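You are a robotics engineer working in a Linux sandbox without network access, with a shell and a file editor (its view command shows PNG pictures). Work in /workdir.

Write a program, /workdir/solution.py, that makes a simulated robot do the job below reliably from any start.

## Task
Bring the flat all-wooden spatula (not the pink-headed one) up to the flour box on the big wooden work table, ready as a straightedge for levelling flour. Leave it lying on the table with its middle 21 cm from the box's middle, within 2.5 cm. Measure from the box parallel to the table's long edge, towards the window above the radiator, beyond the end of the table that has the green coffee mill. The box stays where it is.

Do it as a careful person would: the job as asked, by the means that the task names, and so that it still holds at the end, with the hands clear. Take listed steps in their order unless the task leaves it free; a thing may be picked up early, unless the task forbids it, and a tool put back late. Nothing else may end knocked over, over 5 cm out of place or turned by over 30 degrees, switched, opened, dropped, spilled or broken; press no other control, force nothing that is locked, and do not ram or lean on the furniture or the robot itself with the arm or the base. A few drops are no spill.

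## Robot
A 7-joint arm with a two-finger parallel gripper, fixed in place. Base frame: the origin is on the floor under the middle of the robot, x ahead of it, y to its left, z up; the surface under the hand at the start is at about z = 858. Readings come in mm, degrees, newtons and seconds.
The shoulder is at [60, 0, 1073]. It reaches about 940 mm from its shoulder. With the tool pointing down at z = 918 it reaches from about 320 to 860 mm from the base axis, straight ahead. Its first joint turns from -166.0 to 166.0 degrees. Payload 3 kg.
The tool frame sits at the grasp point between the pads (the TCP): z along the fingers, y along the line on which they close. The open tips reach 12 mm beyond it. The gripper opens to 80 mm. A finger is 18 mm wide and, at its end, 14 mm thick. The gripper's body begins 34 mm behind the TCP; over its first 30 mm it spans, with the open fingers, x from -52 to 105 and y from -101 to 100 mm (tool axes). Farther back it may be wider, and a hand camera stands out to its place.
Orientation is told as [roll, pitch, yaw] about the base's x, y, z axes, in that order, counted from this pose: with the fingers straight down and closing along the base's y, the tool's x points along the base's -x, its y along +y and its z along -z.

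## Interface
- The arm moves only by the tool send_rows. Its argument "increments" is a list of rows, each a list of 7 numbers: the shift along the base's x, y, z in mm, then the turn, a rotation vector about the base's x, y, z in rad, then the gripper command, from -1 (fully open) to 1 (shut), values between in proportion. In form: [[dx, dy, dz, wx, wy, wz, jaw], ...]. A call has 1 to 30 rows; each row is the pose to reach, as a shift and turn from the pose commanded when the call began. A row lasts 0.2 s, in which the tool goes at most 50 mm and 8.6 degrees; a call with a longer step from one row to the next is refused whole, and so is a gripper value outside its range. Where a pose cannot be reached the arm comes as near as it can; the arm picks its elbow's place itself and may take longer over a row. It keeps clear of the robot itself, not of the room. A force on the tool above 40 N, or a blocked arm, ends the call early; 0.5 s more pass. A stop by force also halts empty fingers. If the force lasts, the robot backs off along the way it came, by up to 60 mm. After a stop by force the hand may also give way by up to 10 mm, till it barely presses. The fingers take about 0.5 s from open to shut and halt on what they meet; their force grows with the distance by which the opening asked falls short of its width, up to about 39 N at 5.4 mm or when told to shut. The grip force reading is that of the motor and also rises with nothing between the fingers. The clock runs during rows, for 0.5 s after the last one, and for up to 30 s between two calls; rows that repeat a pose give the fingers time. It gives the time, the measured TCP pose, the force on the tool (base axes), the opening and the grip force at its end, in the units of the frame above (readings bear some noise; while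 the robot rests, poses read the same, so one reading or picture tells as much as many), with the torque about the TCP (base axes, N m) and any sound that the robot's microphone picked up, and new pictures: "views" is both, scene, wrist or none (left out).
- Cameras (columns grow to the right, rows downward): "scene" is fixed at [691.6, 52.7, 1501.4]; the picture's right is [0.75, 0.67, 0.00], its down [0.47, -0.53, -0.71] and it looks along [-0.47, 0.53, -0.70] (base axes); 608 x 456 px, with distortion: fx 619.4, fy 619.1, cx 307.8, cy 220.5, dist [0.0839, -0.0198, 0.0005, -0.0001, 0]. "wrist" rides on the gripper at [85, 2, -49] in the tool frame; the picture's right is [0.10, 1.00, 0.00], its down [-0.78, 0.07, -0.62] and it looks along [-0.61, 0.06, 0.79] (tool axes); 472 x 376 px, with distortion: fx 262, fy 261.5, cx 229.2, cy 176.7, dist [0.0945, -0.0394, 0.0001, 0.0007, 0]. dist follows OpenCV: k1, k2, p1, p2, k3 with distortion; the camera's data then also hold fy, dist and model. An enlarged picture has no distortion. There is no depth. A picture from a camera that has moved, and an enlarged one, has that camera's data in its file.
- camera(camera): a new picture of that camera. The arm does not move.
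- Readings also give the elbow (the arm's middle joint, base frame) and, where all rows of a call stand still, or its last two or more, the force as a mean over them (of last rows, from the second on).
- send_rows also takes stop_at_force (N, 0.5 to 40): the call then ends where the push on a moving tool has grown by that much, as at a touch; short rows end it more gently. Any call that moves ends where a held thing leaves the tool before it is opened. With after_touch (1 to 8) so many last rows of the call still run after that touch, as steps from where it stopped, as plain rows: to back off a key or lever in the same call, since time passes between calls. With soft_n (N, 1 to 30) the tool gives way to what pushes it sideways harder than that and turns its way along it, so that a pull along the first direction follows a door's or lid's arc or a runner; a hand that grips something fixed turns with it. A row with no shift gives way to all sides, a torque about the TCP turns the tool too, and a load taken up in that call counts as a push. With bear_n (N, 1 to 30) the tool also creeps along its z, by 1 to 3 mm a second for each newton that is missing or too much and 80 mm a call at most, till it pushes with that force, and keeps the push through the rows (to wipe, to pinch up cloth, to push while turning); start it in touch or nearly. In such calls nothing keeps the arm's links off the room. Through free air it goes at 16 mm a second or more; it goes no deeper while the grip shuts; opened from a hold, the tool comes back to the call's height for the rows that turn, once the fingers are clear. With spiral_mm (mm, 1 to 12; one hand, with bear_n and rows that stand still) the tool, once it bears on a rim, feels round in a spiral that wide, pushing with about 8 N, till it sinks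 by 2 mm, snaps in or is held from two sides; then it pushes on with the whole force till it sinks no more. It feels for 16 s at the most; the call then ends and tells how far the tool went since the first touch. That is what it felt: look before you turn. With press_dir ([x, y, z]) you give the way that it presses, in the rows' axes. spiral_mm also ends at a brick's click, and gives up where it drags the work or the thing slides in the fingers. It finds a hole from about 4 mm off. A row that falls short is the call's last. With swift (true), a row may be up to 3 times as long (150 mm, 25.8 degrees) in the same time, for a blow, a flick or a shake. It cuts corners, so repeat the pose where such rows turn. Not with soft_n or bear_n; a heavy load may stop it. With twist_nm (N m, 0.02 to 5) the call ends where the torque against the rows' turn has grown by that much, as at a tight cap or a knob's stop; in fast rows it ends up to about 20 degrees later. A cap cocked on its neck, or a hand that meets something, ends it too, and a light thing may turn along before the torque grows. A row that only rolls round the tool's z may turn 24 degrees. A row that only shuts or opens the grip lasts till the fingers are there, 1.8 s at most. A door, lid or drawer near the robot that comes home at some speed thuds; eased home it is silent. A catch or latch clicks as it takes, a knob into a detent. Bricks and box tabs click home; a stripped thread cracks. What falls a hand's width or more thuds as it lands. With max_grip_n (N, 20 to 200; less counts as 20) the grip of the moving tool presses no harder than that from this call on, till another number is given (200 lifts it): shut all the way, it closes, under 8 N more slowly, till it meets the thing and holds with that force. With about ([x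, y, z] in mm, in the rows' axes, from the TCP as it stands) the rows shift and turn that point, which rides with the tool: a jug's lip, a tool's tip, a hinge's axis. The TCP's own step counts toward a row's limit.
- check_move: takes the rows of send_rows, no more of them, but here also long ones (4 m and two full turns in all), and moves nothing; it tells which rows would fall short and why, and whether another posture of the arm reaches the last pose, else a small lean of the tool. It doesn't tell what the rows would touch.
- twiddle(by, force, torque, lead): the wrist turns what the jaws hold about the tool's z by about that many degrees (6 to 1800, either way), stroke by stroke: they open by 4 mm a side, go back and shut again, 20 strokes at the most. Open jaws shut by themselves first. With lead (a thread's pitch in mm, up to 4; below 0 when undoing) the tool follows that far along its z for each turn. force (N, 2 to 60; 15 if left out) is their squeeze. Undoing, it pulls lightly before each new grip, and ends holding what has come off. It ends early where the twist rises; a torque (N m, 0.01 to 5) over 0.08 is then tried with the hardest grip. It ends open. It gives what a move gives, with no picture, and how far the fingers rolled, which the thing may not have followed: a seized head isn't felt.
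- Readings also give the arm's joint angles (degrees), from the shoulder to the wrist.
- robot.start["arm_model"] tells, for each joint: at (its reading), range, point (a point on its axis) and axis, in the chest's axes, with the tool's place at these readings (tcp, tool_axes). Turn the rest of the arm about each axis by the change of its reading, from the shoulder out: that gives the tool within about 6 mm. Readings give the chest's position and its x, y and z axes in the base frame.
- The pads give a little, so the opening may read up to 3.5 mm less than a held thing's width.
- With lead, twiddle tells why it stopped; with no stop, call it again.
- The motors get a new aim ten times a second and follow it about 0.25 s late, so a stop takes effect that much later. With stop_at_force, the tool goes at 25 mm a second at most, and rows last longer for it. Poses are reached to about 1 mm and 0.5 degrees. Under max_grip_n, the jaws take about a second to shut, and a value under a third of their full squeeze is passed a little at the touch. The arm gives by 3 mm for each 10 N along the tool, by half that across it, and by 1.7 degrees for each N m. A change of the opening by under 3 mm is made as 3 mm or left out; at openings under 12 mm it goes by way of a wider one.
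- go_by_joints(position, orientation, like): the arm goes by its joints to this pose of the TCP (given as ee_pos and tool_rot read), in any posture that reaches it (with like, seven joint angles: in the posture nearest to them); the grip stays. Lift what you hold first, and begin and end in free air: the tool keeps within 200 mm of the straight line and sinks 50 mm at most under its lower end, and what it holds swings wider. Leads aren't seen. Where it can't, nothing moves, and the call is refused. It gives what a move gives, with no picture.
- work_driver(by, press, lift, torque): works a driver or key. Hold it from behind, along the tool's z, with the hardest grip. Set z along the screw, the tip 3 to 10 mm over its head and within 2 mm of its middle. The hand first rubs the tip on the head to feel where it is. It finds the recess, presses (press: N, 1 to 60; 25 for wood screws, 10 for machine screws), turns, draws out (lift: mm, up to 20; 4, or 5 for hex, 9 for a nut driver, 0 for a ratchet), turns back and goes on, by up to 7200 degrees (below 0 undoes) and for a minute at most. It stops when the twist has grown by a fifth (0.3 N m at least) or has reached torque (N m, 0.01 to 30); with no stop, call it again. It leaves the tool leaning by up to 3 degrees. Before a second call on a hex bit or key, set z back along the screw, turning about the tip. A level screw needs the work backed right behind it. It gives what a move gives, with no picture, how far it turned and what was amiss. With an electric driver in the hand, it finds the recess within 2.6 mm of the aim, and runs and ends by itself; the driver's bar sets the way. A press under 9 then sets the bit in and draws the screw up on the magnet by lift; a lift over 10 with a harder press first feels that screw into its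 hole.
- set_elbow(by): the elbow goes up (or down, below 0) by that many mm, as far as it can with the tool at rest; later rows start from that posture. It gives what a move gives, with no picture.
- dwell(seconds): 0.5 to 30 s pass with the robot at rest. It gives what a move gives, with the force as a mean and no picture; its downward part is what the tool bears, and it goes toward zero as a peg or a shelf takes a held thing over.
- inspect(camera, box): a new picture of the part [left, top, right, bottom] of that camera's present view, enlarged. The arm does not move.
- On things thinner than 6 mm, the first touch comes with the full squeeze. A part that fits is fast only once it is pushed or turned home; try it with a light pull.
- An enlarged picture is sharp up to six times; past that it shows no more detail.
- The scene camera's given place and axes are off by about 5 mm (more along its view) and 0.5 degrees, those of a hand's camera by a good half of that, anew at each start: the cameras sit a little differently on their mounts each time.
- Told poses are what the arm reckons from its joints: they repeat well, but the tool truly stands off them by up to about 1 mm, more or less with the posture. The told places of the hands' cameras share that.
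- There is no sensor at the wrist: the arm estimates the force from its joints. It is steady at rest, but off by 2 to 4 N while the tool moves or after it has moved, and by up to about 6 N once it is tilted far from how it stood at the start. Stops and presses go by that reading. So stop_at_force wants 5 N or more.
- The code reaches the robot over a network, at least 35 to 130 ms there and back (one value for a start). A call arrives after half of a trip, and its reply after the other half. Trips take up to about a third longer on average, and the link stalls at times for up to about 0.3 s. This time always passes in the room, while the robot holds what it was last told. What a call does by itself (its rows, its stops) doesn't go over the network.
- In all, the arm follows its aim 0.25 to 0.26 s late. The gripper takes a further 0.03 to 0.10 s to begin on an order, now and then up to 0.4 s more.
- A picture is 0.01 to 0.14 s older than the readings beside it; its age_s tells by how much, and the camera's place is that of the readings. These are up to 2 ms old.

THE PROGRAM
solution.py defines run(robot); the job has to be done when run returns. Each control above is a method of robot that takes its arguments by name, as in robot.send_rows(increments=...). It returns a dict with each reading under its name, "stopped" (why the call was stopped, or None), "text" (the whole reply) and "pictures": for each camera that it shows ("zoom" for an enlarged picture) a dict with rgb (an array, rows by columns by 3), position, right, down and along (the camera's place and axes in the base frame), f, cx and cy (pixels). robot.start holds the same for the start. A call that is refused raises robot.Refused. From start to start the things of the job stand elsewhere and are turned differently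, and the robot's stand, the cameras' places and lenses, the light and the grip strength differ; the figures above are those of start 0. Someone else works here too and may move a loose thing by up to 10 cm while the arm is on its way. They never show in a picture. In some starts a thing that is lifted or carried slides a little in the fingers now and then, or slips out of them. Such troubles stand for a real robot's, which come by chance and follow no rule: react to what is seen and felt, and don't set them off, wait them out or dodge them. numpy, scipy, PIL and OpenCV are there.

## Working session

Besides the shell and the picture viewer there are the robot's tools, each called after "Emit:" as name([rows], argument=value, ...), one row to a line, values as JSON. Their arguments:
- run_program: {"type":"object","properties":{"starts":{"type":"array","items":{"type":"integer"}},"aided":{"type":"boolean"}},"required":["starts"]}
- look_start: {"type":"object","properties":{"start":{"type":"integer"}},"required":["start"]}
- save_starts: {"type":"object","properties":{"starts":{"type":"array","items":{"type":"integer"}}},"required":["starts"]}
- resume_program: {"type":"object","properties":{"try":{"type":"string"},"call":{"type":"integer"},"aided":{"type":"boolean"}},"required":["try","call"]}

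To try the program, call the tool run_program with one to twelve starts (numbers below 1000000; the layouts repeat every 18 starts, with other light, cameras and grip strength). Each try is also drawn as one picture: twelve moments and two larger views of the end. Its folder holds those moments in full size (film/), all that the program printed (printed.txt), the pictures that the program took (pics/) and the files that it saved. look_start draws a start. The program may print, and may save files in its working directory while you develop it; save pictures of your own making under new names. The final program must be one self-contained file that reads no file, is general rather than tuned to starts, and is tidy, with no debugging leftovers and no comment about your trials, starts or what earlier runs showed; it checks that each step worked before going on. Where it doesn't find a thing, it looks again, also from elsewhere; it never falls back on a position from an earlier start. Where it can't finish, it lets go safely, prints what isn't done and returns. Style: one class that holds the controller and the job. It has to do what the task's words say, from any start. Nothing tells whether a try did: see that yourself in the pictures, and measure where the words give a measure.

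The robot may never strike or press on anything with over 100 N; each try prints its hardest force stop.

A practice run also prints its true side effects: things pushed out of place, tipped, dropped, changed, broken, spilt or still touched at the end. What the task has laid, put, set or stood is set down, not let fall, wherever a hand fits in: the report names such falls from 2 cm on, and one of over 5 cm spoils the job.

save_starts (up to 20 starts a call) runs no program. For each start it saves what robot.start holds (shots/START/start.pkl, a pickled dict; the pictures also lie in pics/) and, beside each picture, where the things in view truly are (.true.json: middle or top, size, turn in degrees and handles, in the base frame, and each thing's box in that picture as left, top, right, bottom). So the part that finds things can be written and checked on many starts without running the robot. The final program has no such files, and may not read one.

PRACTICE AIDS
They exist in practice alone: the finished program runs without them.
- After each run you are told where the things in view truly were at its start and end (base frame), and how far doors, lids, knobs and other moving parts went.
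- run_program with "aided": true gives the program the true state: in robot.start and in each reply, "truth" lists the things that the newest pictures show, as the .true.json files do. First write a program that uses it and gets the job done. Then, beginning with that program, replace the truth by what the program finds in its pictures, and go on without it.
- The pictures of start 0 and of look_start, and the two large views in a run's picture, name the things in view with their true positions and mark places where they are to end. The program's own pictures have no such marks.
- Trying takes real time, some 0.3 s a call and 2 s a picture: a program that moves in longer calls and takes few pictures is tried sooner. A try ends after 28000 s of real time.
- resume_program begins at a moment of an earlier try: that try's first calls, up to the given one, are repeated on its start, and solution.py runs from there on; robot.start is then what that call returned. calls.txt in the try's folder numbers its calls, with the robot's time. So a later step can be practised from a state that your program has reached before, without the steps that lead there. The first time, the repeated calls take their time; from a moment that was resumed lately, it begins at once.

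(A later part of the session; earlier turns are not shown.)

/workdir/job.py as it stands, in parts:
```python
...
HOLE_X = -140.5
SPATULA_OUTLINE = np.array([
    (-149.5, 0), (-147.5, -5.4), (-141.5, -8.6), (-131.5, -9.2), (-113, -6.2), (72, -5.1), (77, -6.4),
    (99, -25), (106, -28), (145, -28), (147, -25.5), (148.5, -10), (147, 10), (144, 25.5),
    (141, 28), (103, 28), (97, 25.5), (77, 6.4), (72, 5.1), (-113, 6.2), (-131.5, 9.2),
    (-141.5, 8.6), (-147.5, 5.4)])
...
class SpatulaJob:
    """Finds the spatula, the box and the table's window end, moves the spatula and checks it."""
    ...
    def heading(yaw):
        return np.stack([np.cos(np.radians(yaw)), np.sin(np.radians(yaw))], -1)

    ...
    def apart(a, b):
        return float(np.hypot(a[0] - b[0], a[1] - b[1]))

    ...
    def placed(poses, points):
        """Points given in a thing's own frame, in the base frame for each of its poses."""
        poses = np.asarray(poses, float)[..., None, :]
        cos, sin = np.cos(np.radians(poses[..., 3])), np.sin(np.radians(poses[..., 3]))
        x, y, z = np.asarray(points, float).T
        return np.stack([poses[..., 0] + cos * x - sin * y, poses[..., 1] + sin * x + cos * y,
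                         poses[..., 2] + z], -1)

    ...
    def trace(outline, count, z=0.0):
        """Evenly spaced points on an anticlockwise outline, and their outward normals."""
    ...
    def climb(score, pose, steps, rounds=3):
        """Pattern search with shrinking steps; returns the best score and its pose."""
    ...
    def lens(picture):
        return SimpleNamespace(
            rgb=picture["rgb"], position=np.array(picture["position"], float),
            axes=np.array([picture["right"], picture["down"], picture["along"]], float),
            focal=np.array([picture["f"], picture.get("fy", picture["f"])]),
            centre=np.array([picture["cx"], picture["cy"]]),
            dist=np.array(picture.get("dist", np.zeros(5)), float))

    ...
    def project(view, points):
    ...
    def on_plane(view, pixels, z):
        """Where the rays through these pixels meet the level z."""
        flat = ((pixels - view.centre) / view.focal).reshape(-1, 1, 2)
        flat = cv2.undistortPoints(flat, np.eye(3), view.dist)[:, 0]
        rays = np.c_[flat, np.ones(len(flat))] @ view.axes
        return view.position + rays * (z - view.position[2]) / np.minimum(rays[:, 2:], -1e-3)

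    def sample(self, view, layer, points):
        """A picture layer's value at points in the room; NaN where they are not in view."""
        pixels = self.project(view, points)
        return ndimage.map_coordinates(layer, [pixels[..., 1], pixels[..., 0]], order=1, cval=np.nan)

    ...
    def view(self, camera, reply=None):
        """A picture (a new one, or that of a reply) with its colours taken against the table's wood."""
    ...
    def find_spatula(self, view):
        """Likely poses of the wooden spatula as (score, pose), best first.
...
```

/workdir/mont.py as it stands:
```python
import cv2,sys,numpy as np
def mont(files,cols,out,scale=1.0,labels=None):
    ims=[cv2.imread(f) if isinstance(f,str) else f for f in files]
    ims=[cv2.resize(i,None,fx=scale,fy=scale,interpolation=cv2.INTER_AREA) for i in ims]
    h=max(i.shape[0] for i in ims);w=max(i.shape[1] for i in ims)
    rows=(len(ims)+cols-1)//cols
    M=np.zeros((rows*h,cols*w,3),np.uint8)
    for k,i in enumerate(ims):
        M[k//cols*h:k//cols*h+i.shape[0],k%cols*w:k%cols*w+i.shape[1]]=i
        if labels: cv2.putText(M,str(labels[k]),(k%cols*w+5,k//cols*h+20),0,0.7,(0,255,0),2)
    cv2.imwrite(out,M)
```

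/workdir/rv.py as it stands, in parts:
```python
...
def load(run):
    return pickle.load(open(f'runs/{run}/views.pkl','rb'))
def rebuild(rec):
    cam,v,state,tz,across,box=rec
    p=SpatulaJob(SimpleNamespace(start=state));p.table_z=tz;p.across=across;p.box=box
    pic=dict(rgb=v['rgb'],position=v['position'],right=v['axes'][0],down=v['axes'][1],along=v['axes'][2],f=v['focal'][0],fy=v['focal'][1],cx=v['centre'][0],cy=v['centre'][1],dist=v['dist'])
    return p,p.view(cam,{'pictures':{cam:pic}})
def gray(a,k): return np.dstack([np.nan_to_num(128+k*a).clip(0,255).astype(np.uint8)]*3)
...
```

View /workdir/pics/m2017.png

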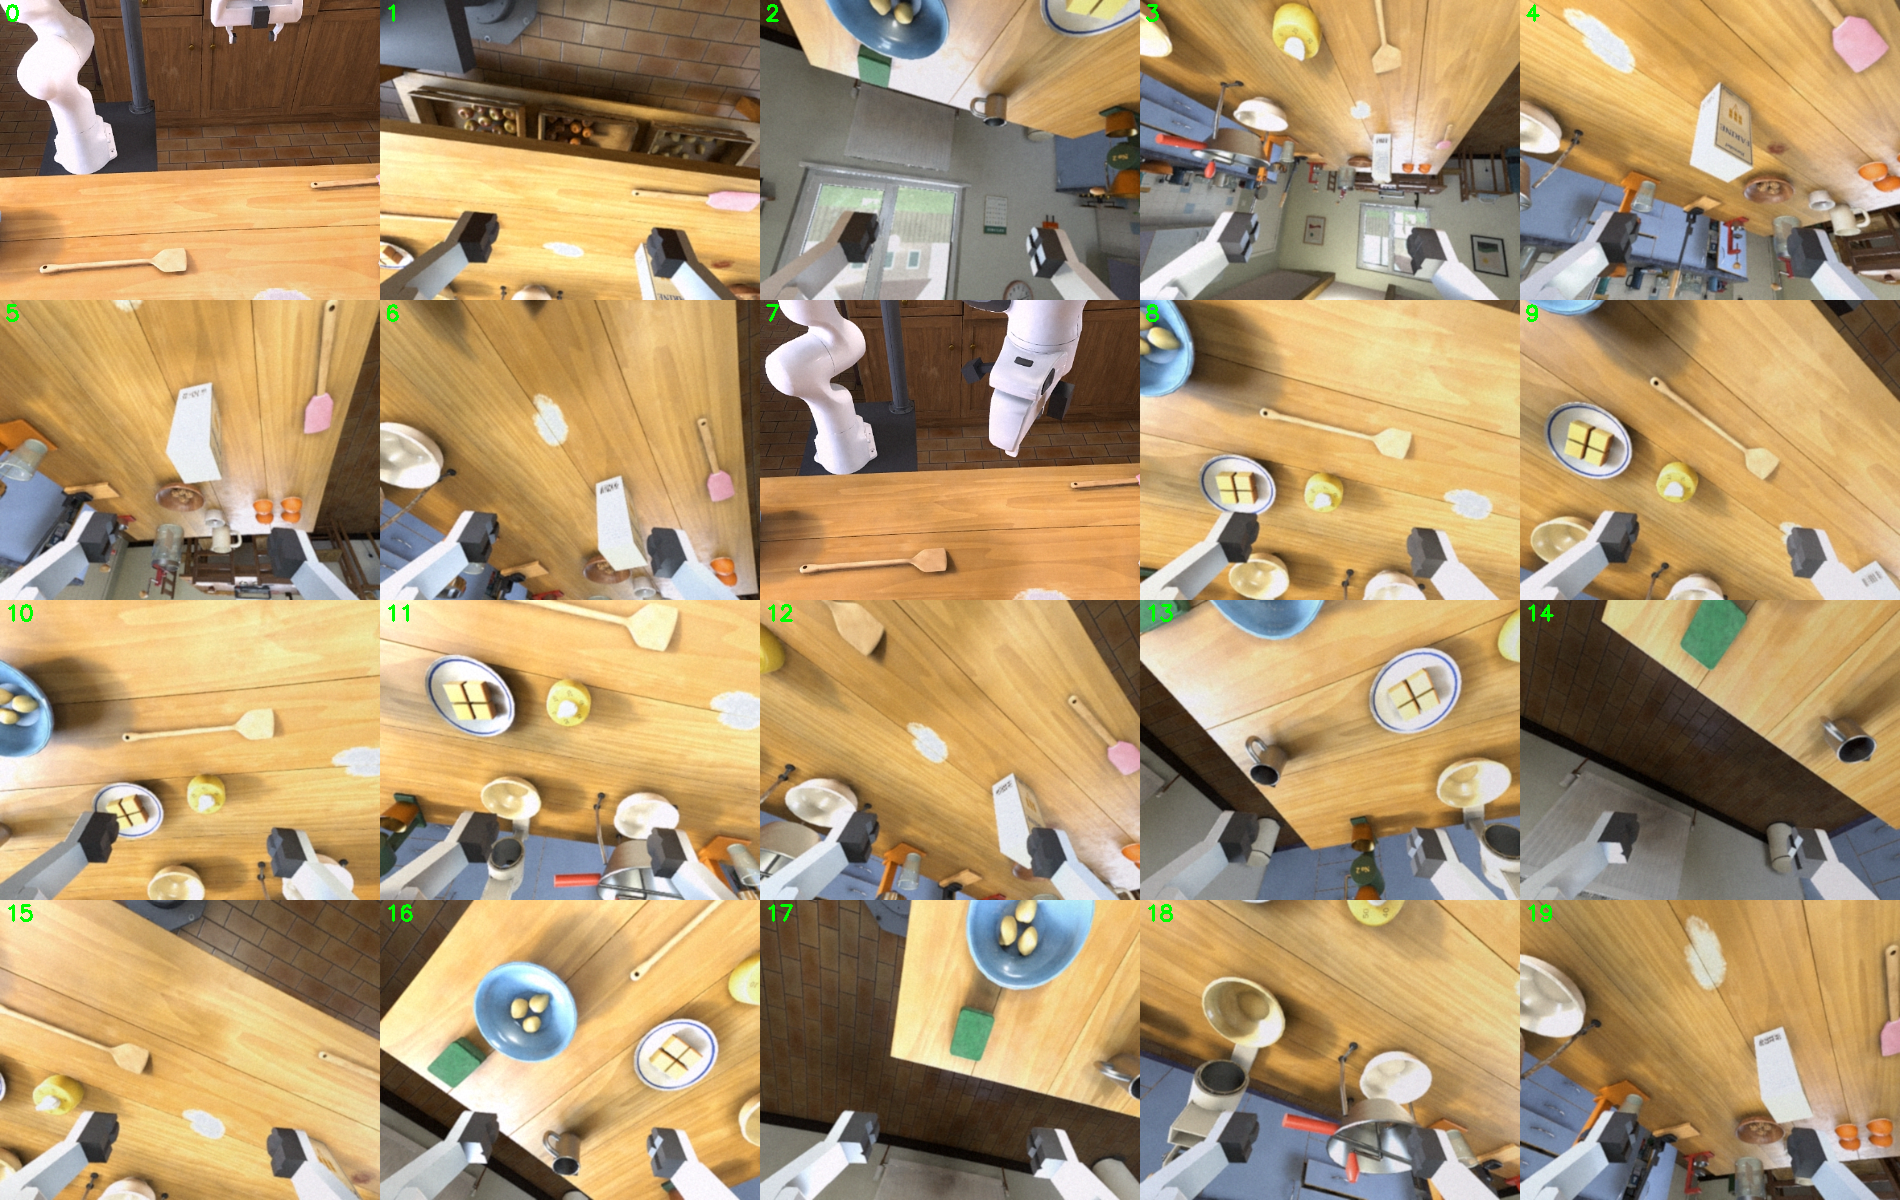

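View /workdir/pics/m2050.png

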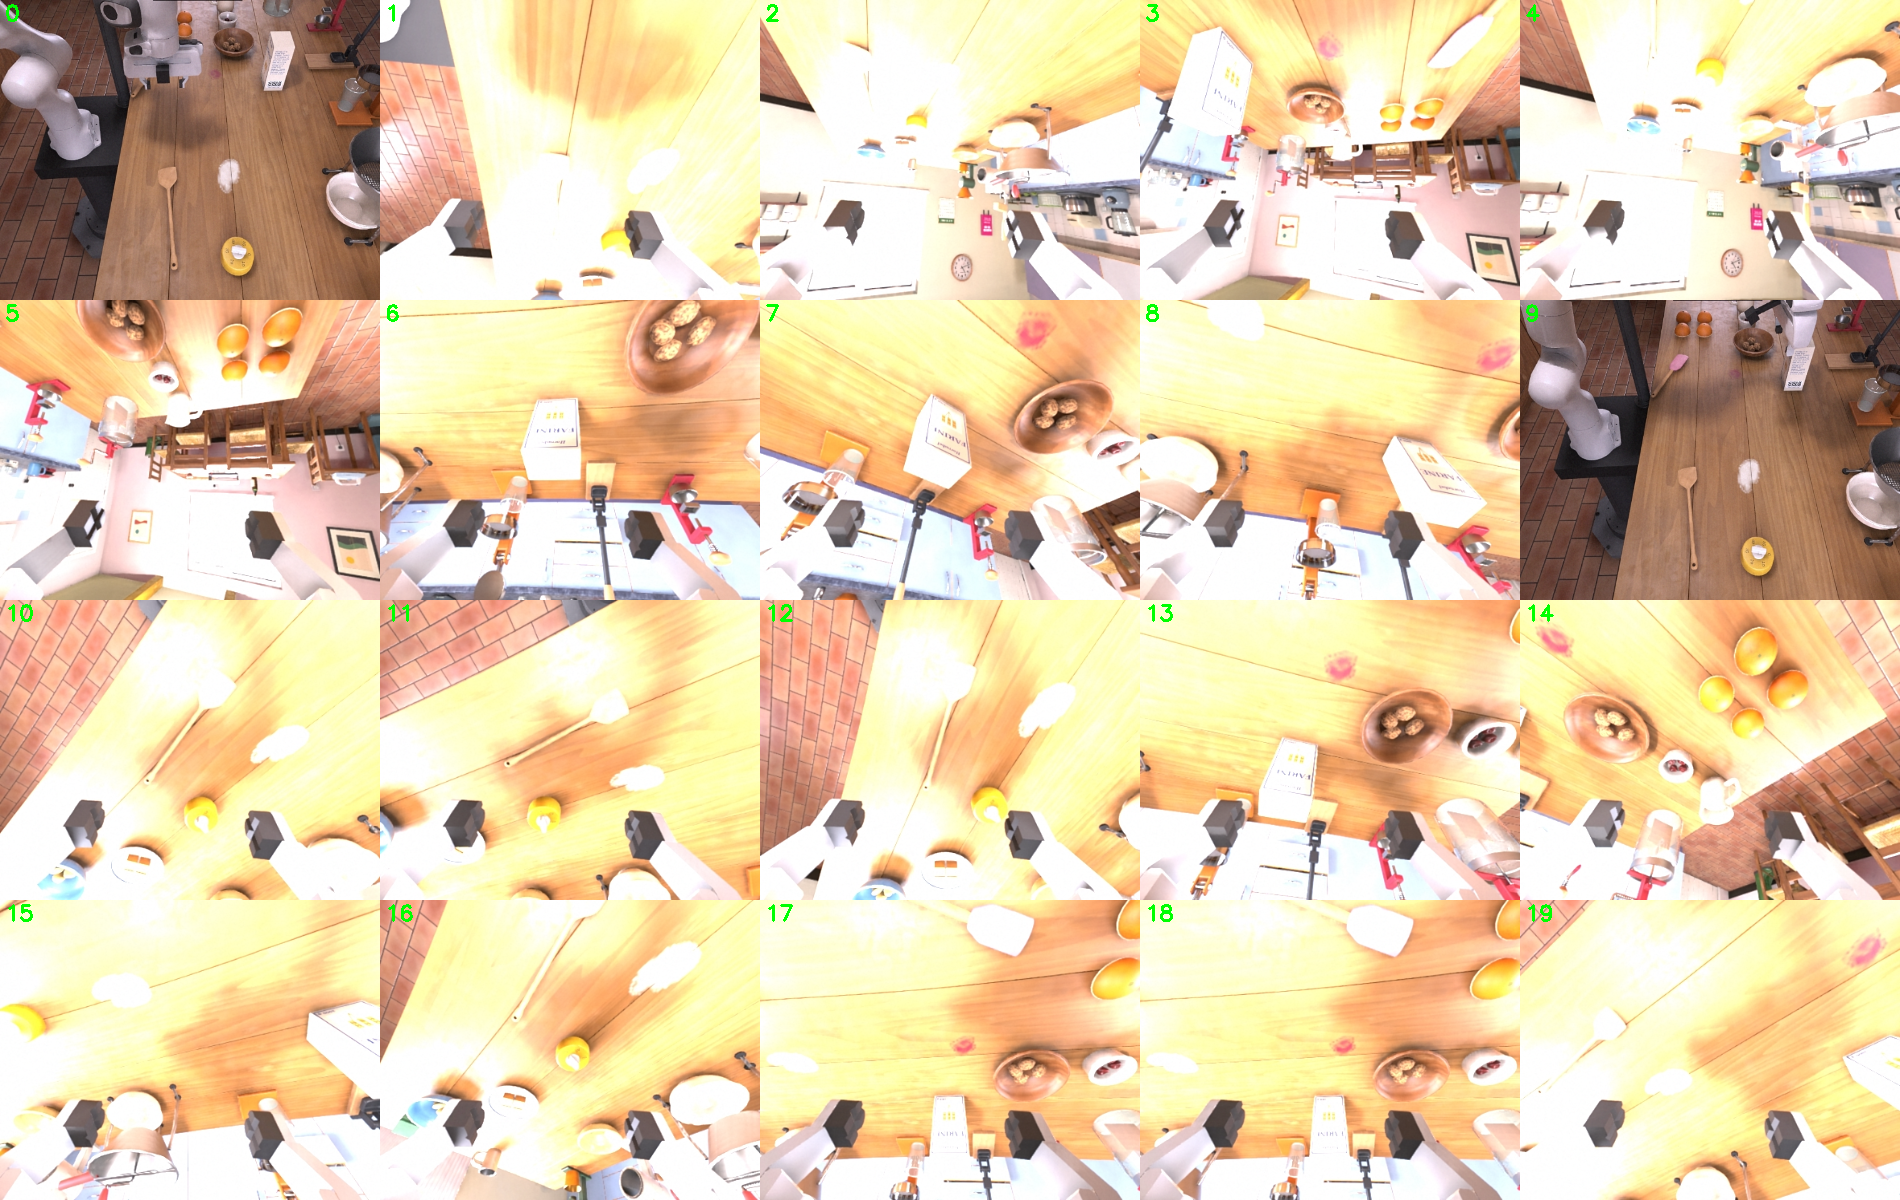

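View /workdir/pics/m2094.png

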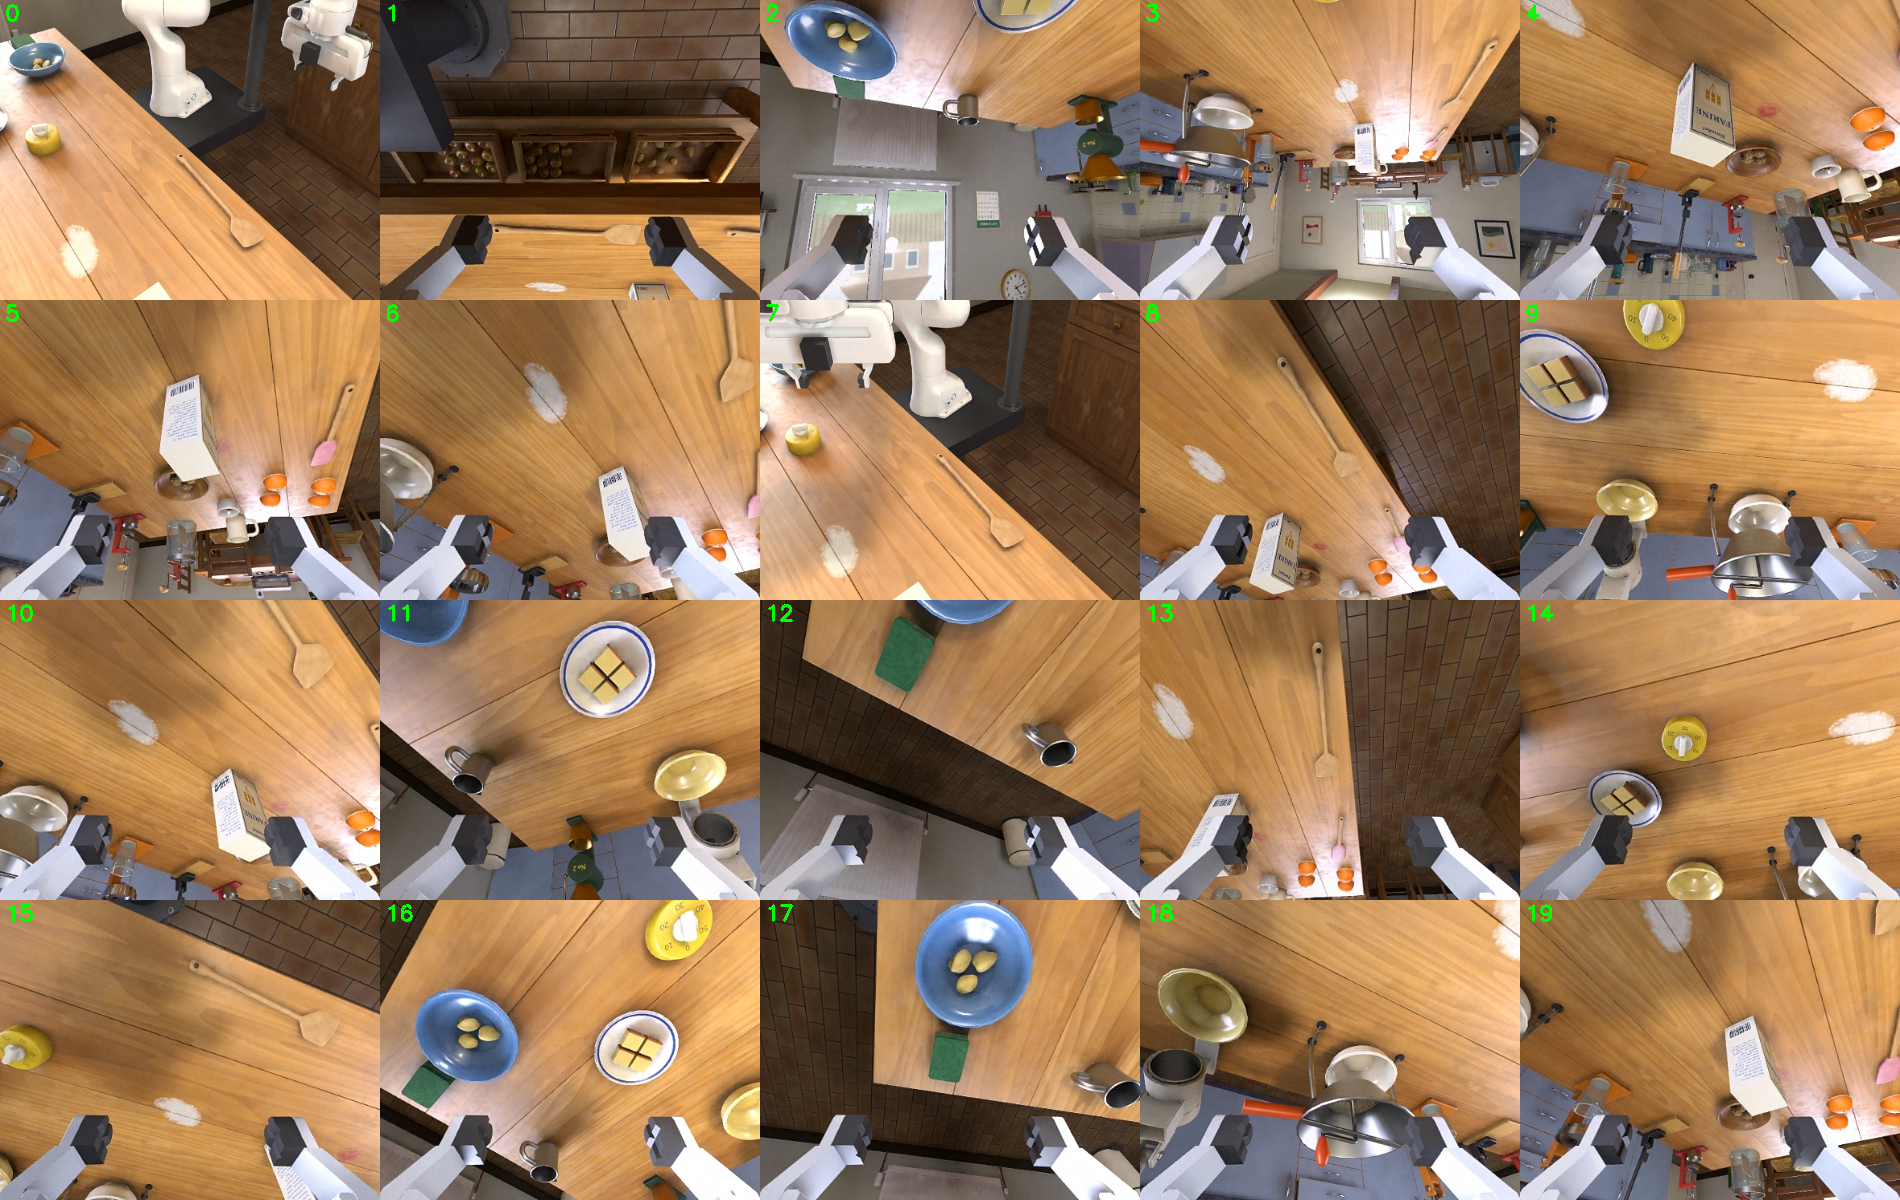

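```bash
cd /workdir && cat > t15.py <<'E'
from rv import *
import warnings;warnings.simplefilter('ignore')
C=[('024_start2017',8,(497,128,861,89)),('024_start2017',10,(497,128,861,89)),('024_start2094',8,(278,483,860,86)),('024_start2094',15,(275,478,860,86)),('024_start2050',10,(425,362,865,183)),('024_start2050',11,(425,362,865,183)),('017_start1015',10,(252,345,866,171)),('024_start2030',6,(566,372,852,92))]
rows=[]
for run,n,pose in C:
    p,v=rebuild(load(run)[n]);x,y=np.meshgrid(np.arange(-170,170,.72),np.arange(-50,50,.72))
    P=p.placed(pose,np.c_[x.ravel(),y.ravel(),0*x.ravel()+6]).reshape(*x.shape,3)
    rgb=np.dstack([p.sample(v,v.rgb[...,k].astype(float),P) for k in (2,1,0)])
    S=lambda a:(lambda b:b-np.nanmedian(b))(p.sample(v,a,P))
    rows.append(np.hstack([np.nan_to_num(rgb).astype(np.uint8),gray(S(v.tone),400),gray(S(v.pale),400),gray(S(v.green),1200)]))
cv2.imwrite('pics/m.png',np.vstack(rows))
E
python3 t15.py; python3 - <<'E'
from mont import *
import glob
mont(sorted(glob.glob('/workdir/runs/024_start2050/pics/*zoom.png')),4,'/workdir/pics/m2.png',.6)
E
```

```text
(no output)
```

View /workdir/pics/m.png

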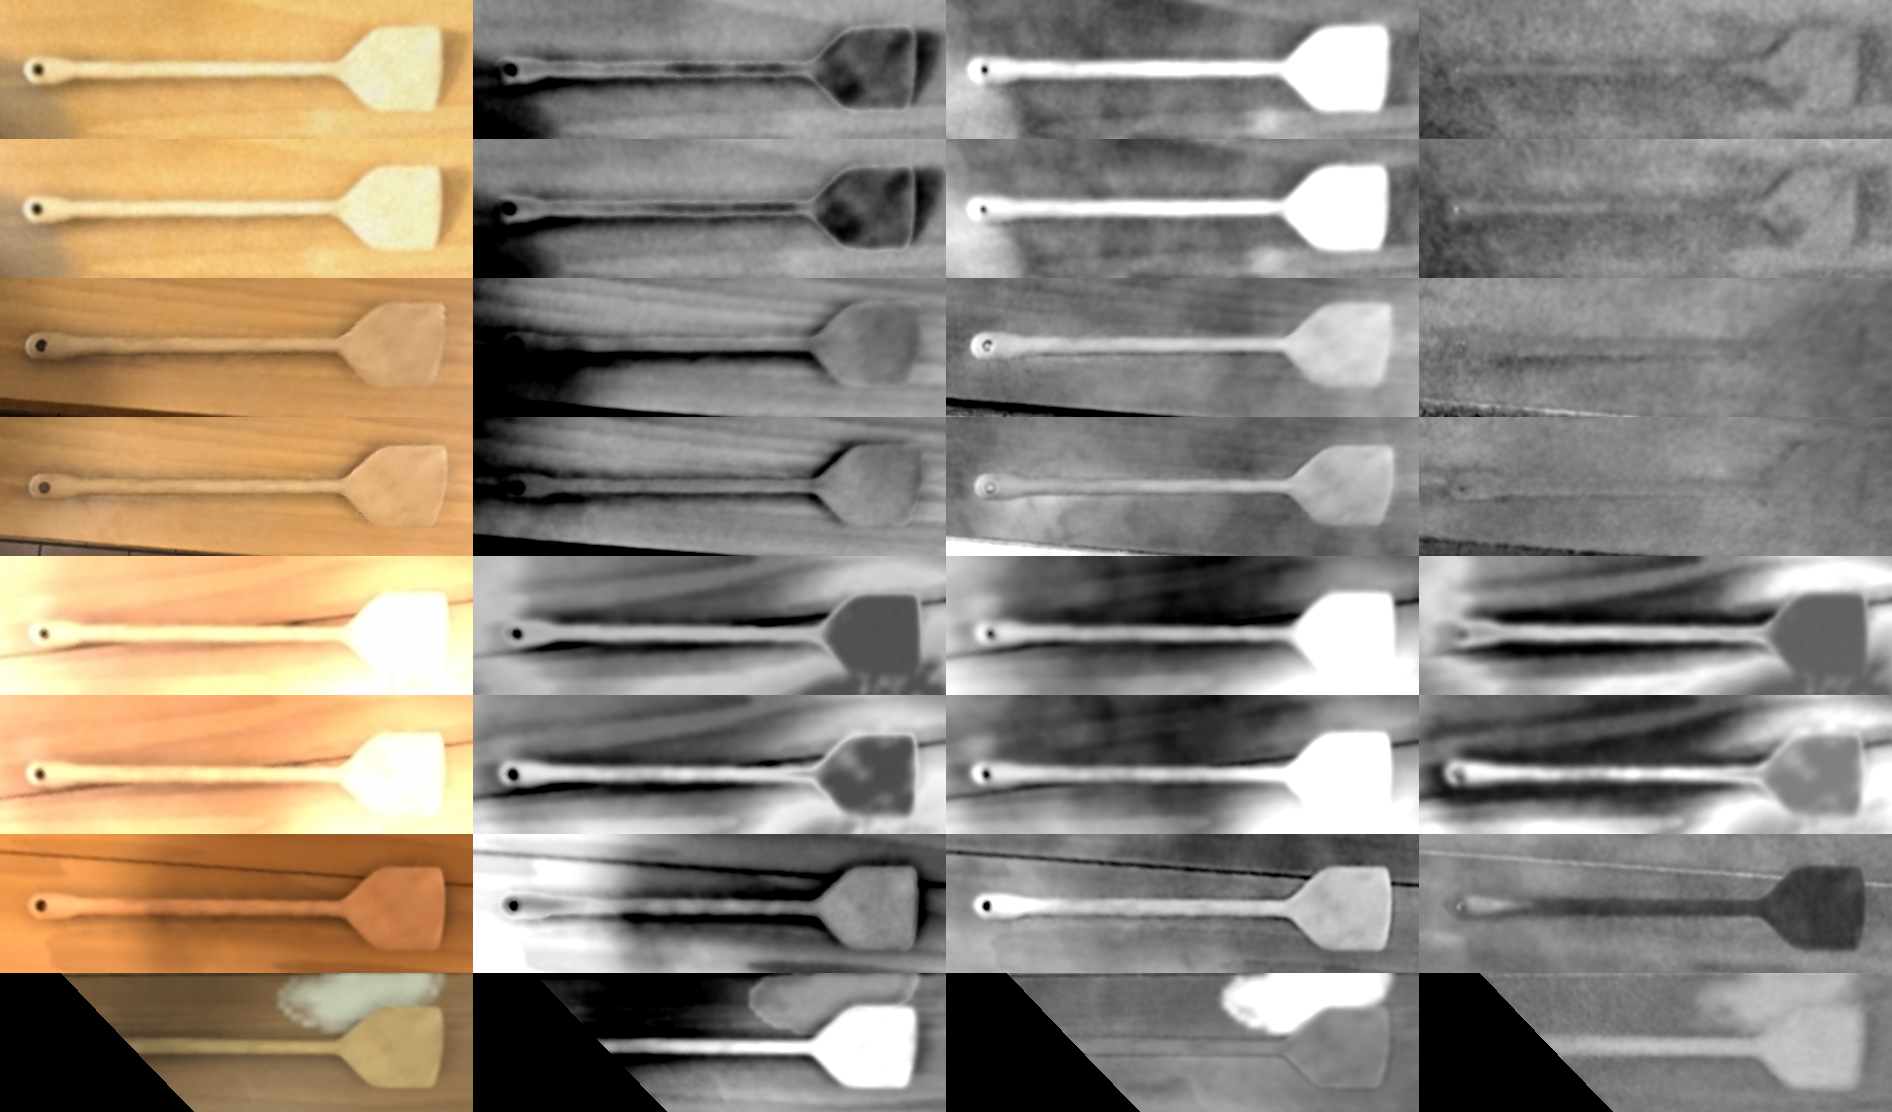

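View /workdir/pics/m2.png

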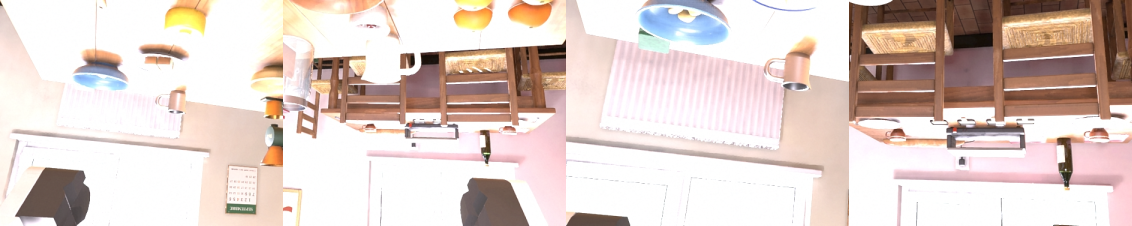

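```bash
cd /workdir && nproc && cat > ds.py <<'E'
"""labelled views: (name, record, [true poses])"""
from rv import *
import glob,re,json
def things(f):
    T=json.load(open(f));return T if isinstance(T,list) else T['things']
def pose_of(t):
    c=t['centre'];return np.array([c[0],c[1],c[2]-6,[x for k,x in t.items() if 'turn' in k or 'yaw' in k][0]])
def dataset():
    D=[];LAY={}
    for d in sorted(glob.glob('shots/*')):
        for cam in ('scene','wrist'):
            for t in things(f'{d}/pics/000_{cam}.true.json'):
                if t['name']=='wooden spatula': LAY[int(d[6:])]=pose_of(t)
    for d in sorted(glob.glob('shots/*')):
        k=int(d[6:]);st=pickle.load(open(d+'/start.pkl','rb'));p=SpatulaJob(SimpleNamespace(start=st))
        for cam in ('scene','wrist'):
            D.append((f'{k}{cam}',(cam,vars(p.lens(st['pictures'][cam])),{a:b for a,b in st.items() if a!='pictures'},858.,0,None),[LAY[k]] if k in LAY else []))
    for f in sorted(glob.glob('runs/009*')+glob.glob('runs/010*')+glob.glob('runs/017*')+glob.glob('runs/024*')):
        k=int(f.split('start')[1]);T=open(f+'/trace.txt').read()
        tr=[np.array(eval(m)) for m in re.findall(r"measure .* -> (\[.*?\]) \[\[",T)]+[v for a,v in LAY.items() if a%18==k%18]
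        for n,r in enumerate(load(f[5:])):
            if n>3 and r[0]=='wrist' and r[1]['position'][2]>1050: D.append((f'{f[5:]}:{n}',r,tr))
    return D
E
cat > t16.py <<'E'
from ds import *
import sys,warnings;warnings.simplefilter('ignore')
from multiprocessing import Pool
class Var(SpatulaJob):
    def spatula_score(self, view, poses, blur=1.0):
        points, normals = self.trace(SPATULA_OUTLINE, 120, z=6.0)
        reach = blur * max(1.5, np.linalg.norm(poses[0, :3] - view.position) / view.focal[0])
        hole = np.tile([HOLE_X, 0, 10], (12, 1))
        ring = hole + 6.5 * np.c_[self.heading(np.arange(0, 360, 30)), np.zeros(12)]
        wood = self.placed(poses, np.r_[points - min(reach, 4.5) * normals, ring])
        beside = self.placed(poses, np.r_[points + reach * normals, hole])
        px=self.project(view,np.array([wood,beside]))
        val=np.array([ndimage.map_coordinates(L,[px[...,1],px[...,0]],order=1,cval=np.nan) for L in (view.tone,view.blue)])
        step=np.nan_to_num(val[:,0]-val[:,1])
        rim=np.tanh(step[...,:-12]/np.array([.1,self.k])[:,None,None]);hole=np.tanh(step[...,-12:]/.4).mean(-1)
        side = 2 * (points[:, 0] > 72) + (points[:, 1] > 0)
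        if self.mode=='point': rim=rim.max(0,keepdims=True);hole=hole.max(0,keepdims=True)
        parts = np.array([rim[..., side == k].mean(-1) for k in range(4)] + [hole])
        if self.mode=='part': parts=parts.max(1,keepdims=True)
        s=0.6 * parts.mean(0) + 0.4 * parts.min(0)
        return s[0] if self.mode=='old' else s[1] if self.mode=='blue' else s.max(0)
MODES=[('old',.1),('blue',.12),('pose',.12),('part',.12),('point',.12)]
D=dataset()
def one(i):
    name,r,tr=D[i];p,v=rebuild(r);v.blue=v.light+v.pale;p.__class__=Var;p.mode,p.k='part',.12
    out=np.zeros((len(MODES),2));where=[None]*len(MODES)
    for s0,pose in p.find_spatula(v):
        true=any(p.apart(pose,t)<25 and abs((pose[3]-t[3]+180)%360-180)<8 for t in tr)
        for m,(p.mode,p.k) in enumerate(MODES):
            s,q=p.climb(lambda q:p.spatula_score(v,q),pose,(2,2,3,.6)) if s0>.3 else (0,0)
            if s>out[m,1-true]:
                out[m,1-true]=s
                if not true: where[m]=q
    return name,out,where
if __name__=='__main__':
    with Pool(2) as P: R=P.map(one,range(len(D)),8)
    pickle.dump(R,open('var.pkl','wb'));print(len(R))
E
time python3 t16.py
```

```text
2
715
real	7m54.928s
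user	13m55.900s
sys	1m38.466s
```

```bash
cd /workdir && python3 - <<'E'
import pickle,numpy as np
np.set_printoptions(precision=2,suppress=True,linewidth=170)
R=pickle.load(open('var.pkl','rb'))
A=np.array([r[1] for r in R]);T=A[:,:,0];F=A[:,:,1]
for nm,sel in (('run wrist',[':' in r[0] for r in R]),('scene',['scene' in r[0] for r in R]),('start wrist',['wrist' in r[0] for r in R])):
    m=np.array(sel)&(T.max(1)>.5);print(nm,m.sum());print(np.percentile(T[m],[0,2,5,10,50],axis=0))
print('false');
for i in np.argsort(-F[:,3])[:30]: print(R[i][0],F[i],T[i,3].round(2),R[i][2][3].round())
print('low true')
for i in [i for i in np.argsort(T[:,3]) if T[i,3]>.45][:30]: print(R[i][0],T[i])
E
```

```text
run wrist 160
[[0.27 0.36 0.45 0.42 0.54]
 [0.31 0.43 0.57 0.59 0.6 ]
 [0.43 0.53 0.62 0.64 0.66]
 [0.58 0.57 0.72 0.74 0.75]
 [0.81 0.84 0.86 0.87 0.88]]
scene 144
[[0.47 0.03 0.51 0.53 0.54]
 [0.52 0.25 0.55 0.57 0.56]
 [0.54 0.53 0.57 0.58 0.59]
 [0.57 0.57 0.59 0.61 0.61]
 [0.75 0.78 0.8  0.81 0.81]]
start wrist 52
[[0.42 0.34 0.48 0.35 0.36]
 [0.44 0.4  0.49 0.49 0.51]
 [0.5  0.44 0.55 0.54 0.55]
 [0.55 0.49 0.58 0.59 0.6 ]
 [0.69 0.66 0.71 0.74 0.75]]
false
2069scene [0.77 0.95 0.95 0.95 0.95] 0.0 [503. 651. 878.  89.]
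024_start2094:5 [0.34 0.74 0.74 0.75 0.51] 0.0 [272. 981. 826.  81.]
009_start9:5 [0.18 0.67 0.67 0.68 0.71] 0.0 [392. 774. 856.  47.]
2072scene [0.28 0.59 0.59 0.64 0.64] 0.84 [-119.  265.  858.  174.]
2047scene [0.65 0.44 0.65 0.64 0.64] 0.0 [375. 123. 864.  91.]
2064scene [0.49 0.62 0.62 0.62 0.63] 0.0 [269. 338. 858.  85.]
2002scene [0.33 0.26 0.33 0.62 0.64] 0.57 [619. -77. 856. 140.]
19wrist [0.44 0.4  0.44 0.59 0.63] 0.0 [178. 618. 868. 270.]
024_start2068:4 [0.44 0.36 0.44 0.59 0.62] 0.0 [-233. 1088.  860.  179.]
2054scene [0.42 0.44 0.44 0.57 0.6 ] 0.7 [208. 177. 858. 136.]
22scene [0.24 0.42 0.42 0.57 0.65] 0.91 [ 16. 510. 854. 260.]
024_start2094:8 [0.27 0.41 0.41 0.56 0.59] 0.8 [ 32. 626. 855.  91.]
12scene [0.39 0.42 0.42 0.56 0.58] 0.88 [-479.  280.  858.  345.]
2065wrist [0.39 0.41 0.41 0.55 0.6 ] 0.92 [1093.  130.  856.    5.]
2086scene [0.37 0.45 0.45 0.55 0.56] 0.0 [-118.  245.  858.  169.]
2085scene [0.36 0.39 0.39 0.55 0.61] 0.89 [276. 366. 856. 267.]
2092scene [0.41 0.41 0.41 0.55 0.55] 0.73 [157. 222. 836.  90.]
2094wrist [0.41 0.52 0.52 0.54 0.58] 0.0 [134. 434. 851. 271.]
010_start52:16 [0.27 0.26 0.27 0.53 0.55] 0.0 [  86. 1113.  866.   96.]
2056scene [0.53 0.33 0.53 0.53 0.58] 0.84 [173. 404. 867. 280.]
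024_start2046:9 [0.21 0.44 0.44 0.53 0.58] 0.93 [-26. 375. 862.  92.]
009_start15:8 [0.37 0.33 0.37 0.53 0.57] 0.9 [142. 771. 851.  88.]
017_start1015:15 [0.35 0.31 0.35 0.53 0.59] 0.0 [  40. 1022.  860.  351.]
2056wrist [0.25 0.1  0.25 0.52 0.54] 0.0 [1094.   46.  858.  264.]
024_start2059:11 [0.26 0.32 0.32 0.52 0.55] 0.95 [436.  80. 854. 354.]
024_start2046:8 [0.27 0.34 0.34 0.52 0.56] 0.94 [ 62. 431. 860.  92.]
2040scene [0.34 0.4  0.4  0.51 0.59] 0.6 [109. 339. 866.  87.]
024_start2094:18 [0.28 0.52 0.52 0.51 0.54] 0.0 [1051.  281.  862.   27.]
2112scene [0.42 0.34 0.42 0.51 0.54] 0.85 [156. 406. 852.  92.]
2108scene [0.21 0.42 0.42 0.51 0.52] 0.81 [ -38. -635.  858.  229.]
low true
2115scene [0.42 0.47 0.47 0.48 0.49]
2103wrist [0.42 0.49 0.49 0.49 0.51]
2107scene [0.48 0.01 0.48 0.49 0.5 ]
23wrist [0.44 0.48 0.48 0.5  0.51]
010_start38:24 [0.51 0.53 0.51 0.52 0.54]
2097scene [0.47 0.51 0.51 0.53 0.54]
2091scene [0.54 0.2  0.54 0.54 0.55]
2025scene [0.54 0.07 0.54 0.55 0.56]
2036wrist [0.56 0.52 0.56 0.57 0.58]
2001scene [0.57 0.03 0.57 0.57 0.57]
2002scene [0.54 0.55 0.55 0.57 0.58]
17scene [0.55 0.55 0.55 0.57 0.57]
2039scene [0.56 0.56 0.56 0.57 0.59]
009_start12:14 [0.52 0.57 0.57 0.57 0.58]
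8wrist [0.57 0.54 0.57 0.58 0.58]
25scene [0.5  0.57 0.57 0.58 0.6 ]
2113scene [0.52 0.58 0.58 0.58 0.59]
2023scene [0.57 0.29 0.57 0.58 0.56]
2026scene [0.57 0.57 0.57 0.58 0.59]
2007scene [0.57 0.26 0.57 0.58 0.6 ]
2117wrist [0.48 0.58 0.58 0.59 0.61]
2027wrist [0.55 0.54 0.55 0.59 0.6 ]
26wrist [0.58 0.68 0.68 0.59 0.69]
024_start2050:12 [0.3  0.59 0.59 0.59 0.6 ]
2107wrist [0.56 0.6  0.6  0.59 0.61]
2088wrist [0.55 0.6  0.6  0.6  0.61]
2040scene [0.52 0.58 0.58 0.6  0.61]
32scene [0.59 0.58 0.59 0.6  0.61]
2020scene [0.52 0.59 0.59 0.6  0.61]
009_start7:16 [0.59 0.55 0.59 0.6  0.66]
```

```bash
cd /workdir && cat > t17.py <<'E'
from t16 import *
R={r[0]:r for r in pickle.load(open('var.pkl','rb'))};DD={d[0]:d for d in D}
names=sorted(R,key=lambda n:-R[n][1][2,1])[:24]
ims=[];lab=[]
for n in names:
    p,v=rebuild(DD[n][1]);pose=R[n][2][2];x,y=np.meshgrid(np.arange(-170,170,.72),np.arange(-50,50,.72))
    P=p.placed(pose,np.c_[x.ravel(),y.ravel(),0*x.ravel()+6]).reshape(*x.shape,3)
    a=np.ascontiguousarray(np.nan_to_num(np.dstack([p.sample(v,v.rgb[...,k].astype(float),P) for k in (2,1,0)])).astype(np.uint8))
    for q in p.trace(SPATULA_OUTLINE,120)[0]: cv2.circle(a,(int((q[0]+170)/.72),int((q[1]+50)/.72)),1,(255,0,0),-1)
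    b=p.placed(pose,list(itertools.product((100,115,130),(-12,0,12),(6,))))
    ims.append(a);lab.append(f'{n} {R[n][1][2,1]:.2f} g{np.median(p.sample(v,v.green,b)):.2f}')
mont(ims,4,'pics/m.png',1,lab)
E
python3 t17.py
```

```text
(no output)
```

View /workdir/pics/m.png

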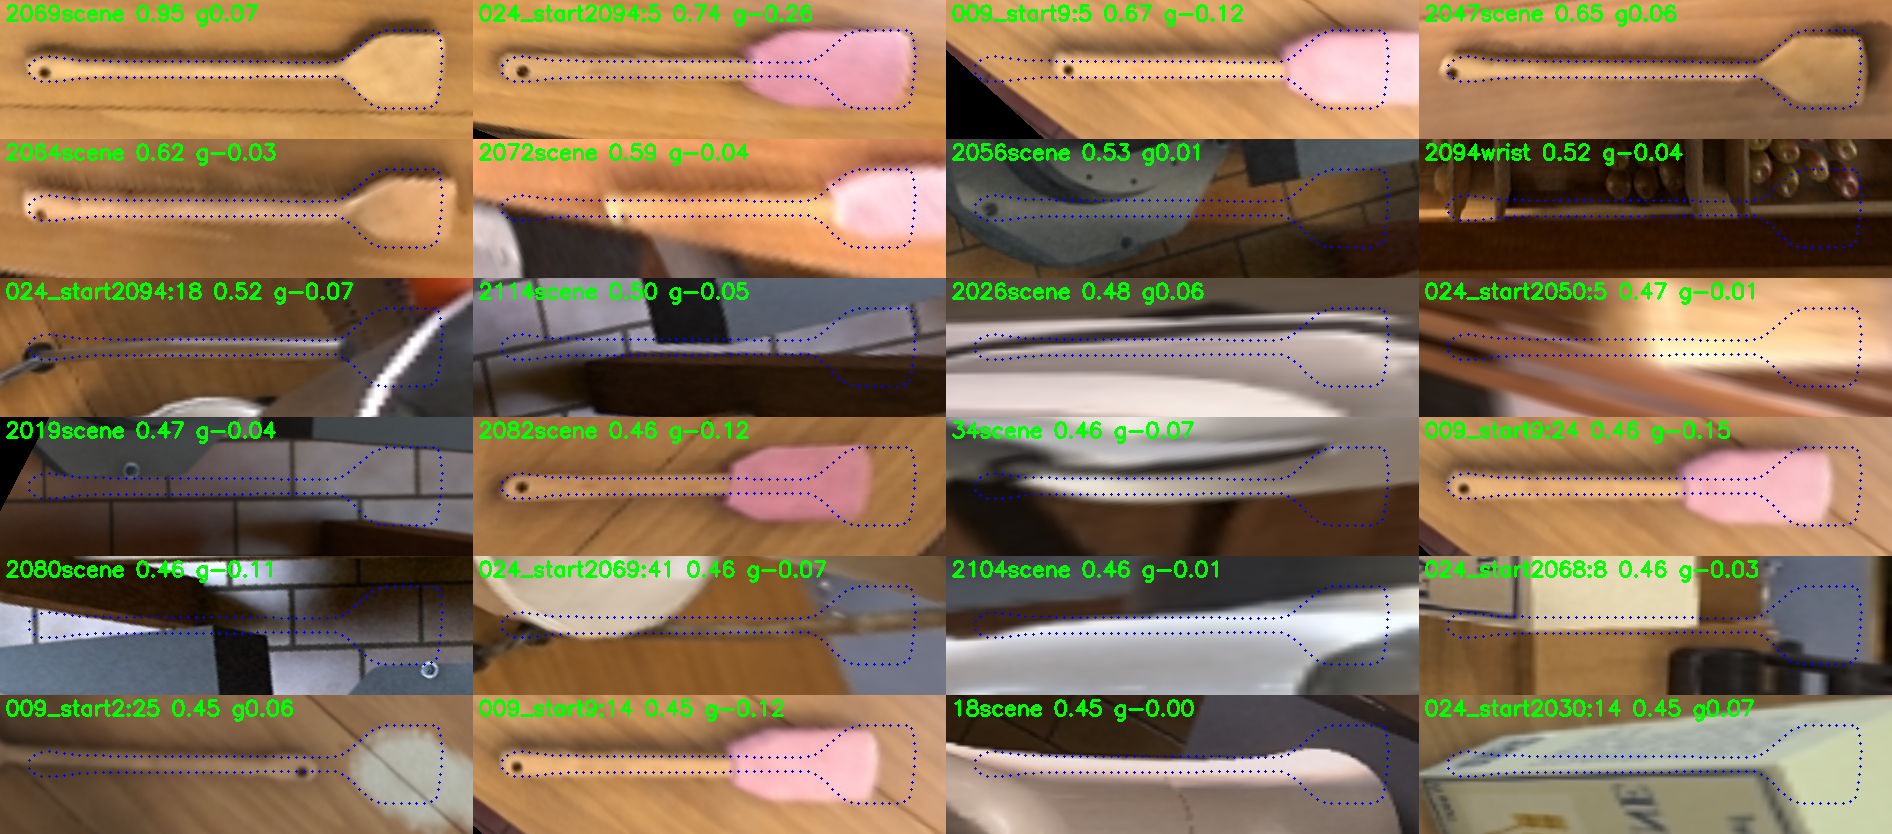

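```bash
cd /workdir && cat > t18.py <<'E'
from t16 import *
def steps(self,view,pose,blur=1.):
    points, normals = self.trace(SPATULA_OUTLINE, 120, z=6.0)
    reach = blur*max(1.5, np.linalg.norm(pose[:3] - view.position) / view.focal[0])
    hole = np.tile([HOLE_X, 0, 10], (12, 1))
    ring = hole + 6.5 * np.c_[self.heading(np.arange(0, 360, 30)), np.zeros(12)]
    wood = self.placed(pose, np.r_[points - min(reach, 4.5) * normals, ring]);beside = self.placed(pose, np.r_[points + reach * normals, hole])
    return np.array([self.sample(view,L,wood)-self.sample(view,L,beside) for L in (view.tone,view.blue,view.light,view.pale)])
def one(i):
    name,r,tr=D[i];p,v=rebuild(r);v.blue=v.light+v.pale;p.__class__=Var;p.mode,p.k='pose',.12
    g=v.green;v.green=0*g;raw=[];p.on_plane=lambda view,px,z:(raw.append(0),SpatulaJob.on_plane(view,px,z))[1]
    cl=[];p.climb=lambda *a:(lambda r:(cl.append(r[1].copy()),r)[1])(SpatulaJob.climb(*a))
    p.find_spatula(v);v.green=g;out=[]
    for pose in cl[1::2]:
        s=p.spatula_score(v,pose[None])[0]
        if s<.3: continue
        true=any(p.apart(pose,t)<25 and abs((pose[3]-t[3]+180)%360-180)<8 for t in tr) or (name in('2069scene','2047scene','2064scene') and s>.55)
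        b=p.placed(pose,list(itertools.product((100,115,130),(-12,0,12),(6,))));h=p.placed(pose,[(x,0,10) for x in range(-90,21,10)])
        out.append(dict(name=name,s=s,pose=pose,dz=pose[2]-p.table_z,true=true,steps=steps(p,v,pose),col=[[np.median(p.sample(v,L,q)) for L in (v.green,v.pale,v.light)] for q in (b,h)]))
    return out
if __name__=='__main__':
    with Pool(2) as P: R=sum(P.map(one,range(len(D)),8),[])
    pickle.dump(R,open('cands.pkl','wb'));print(len(R))
E
time python3 t18.py
```

```text
1591
real	5m59.710s
user	10m5.215s
sys	1m43.054s
```

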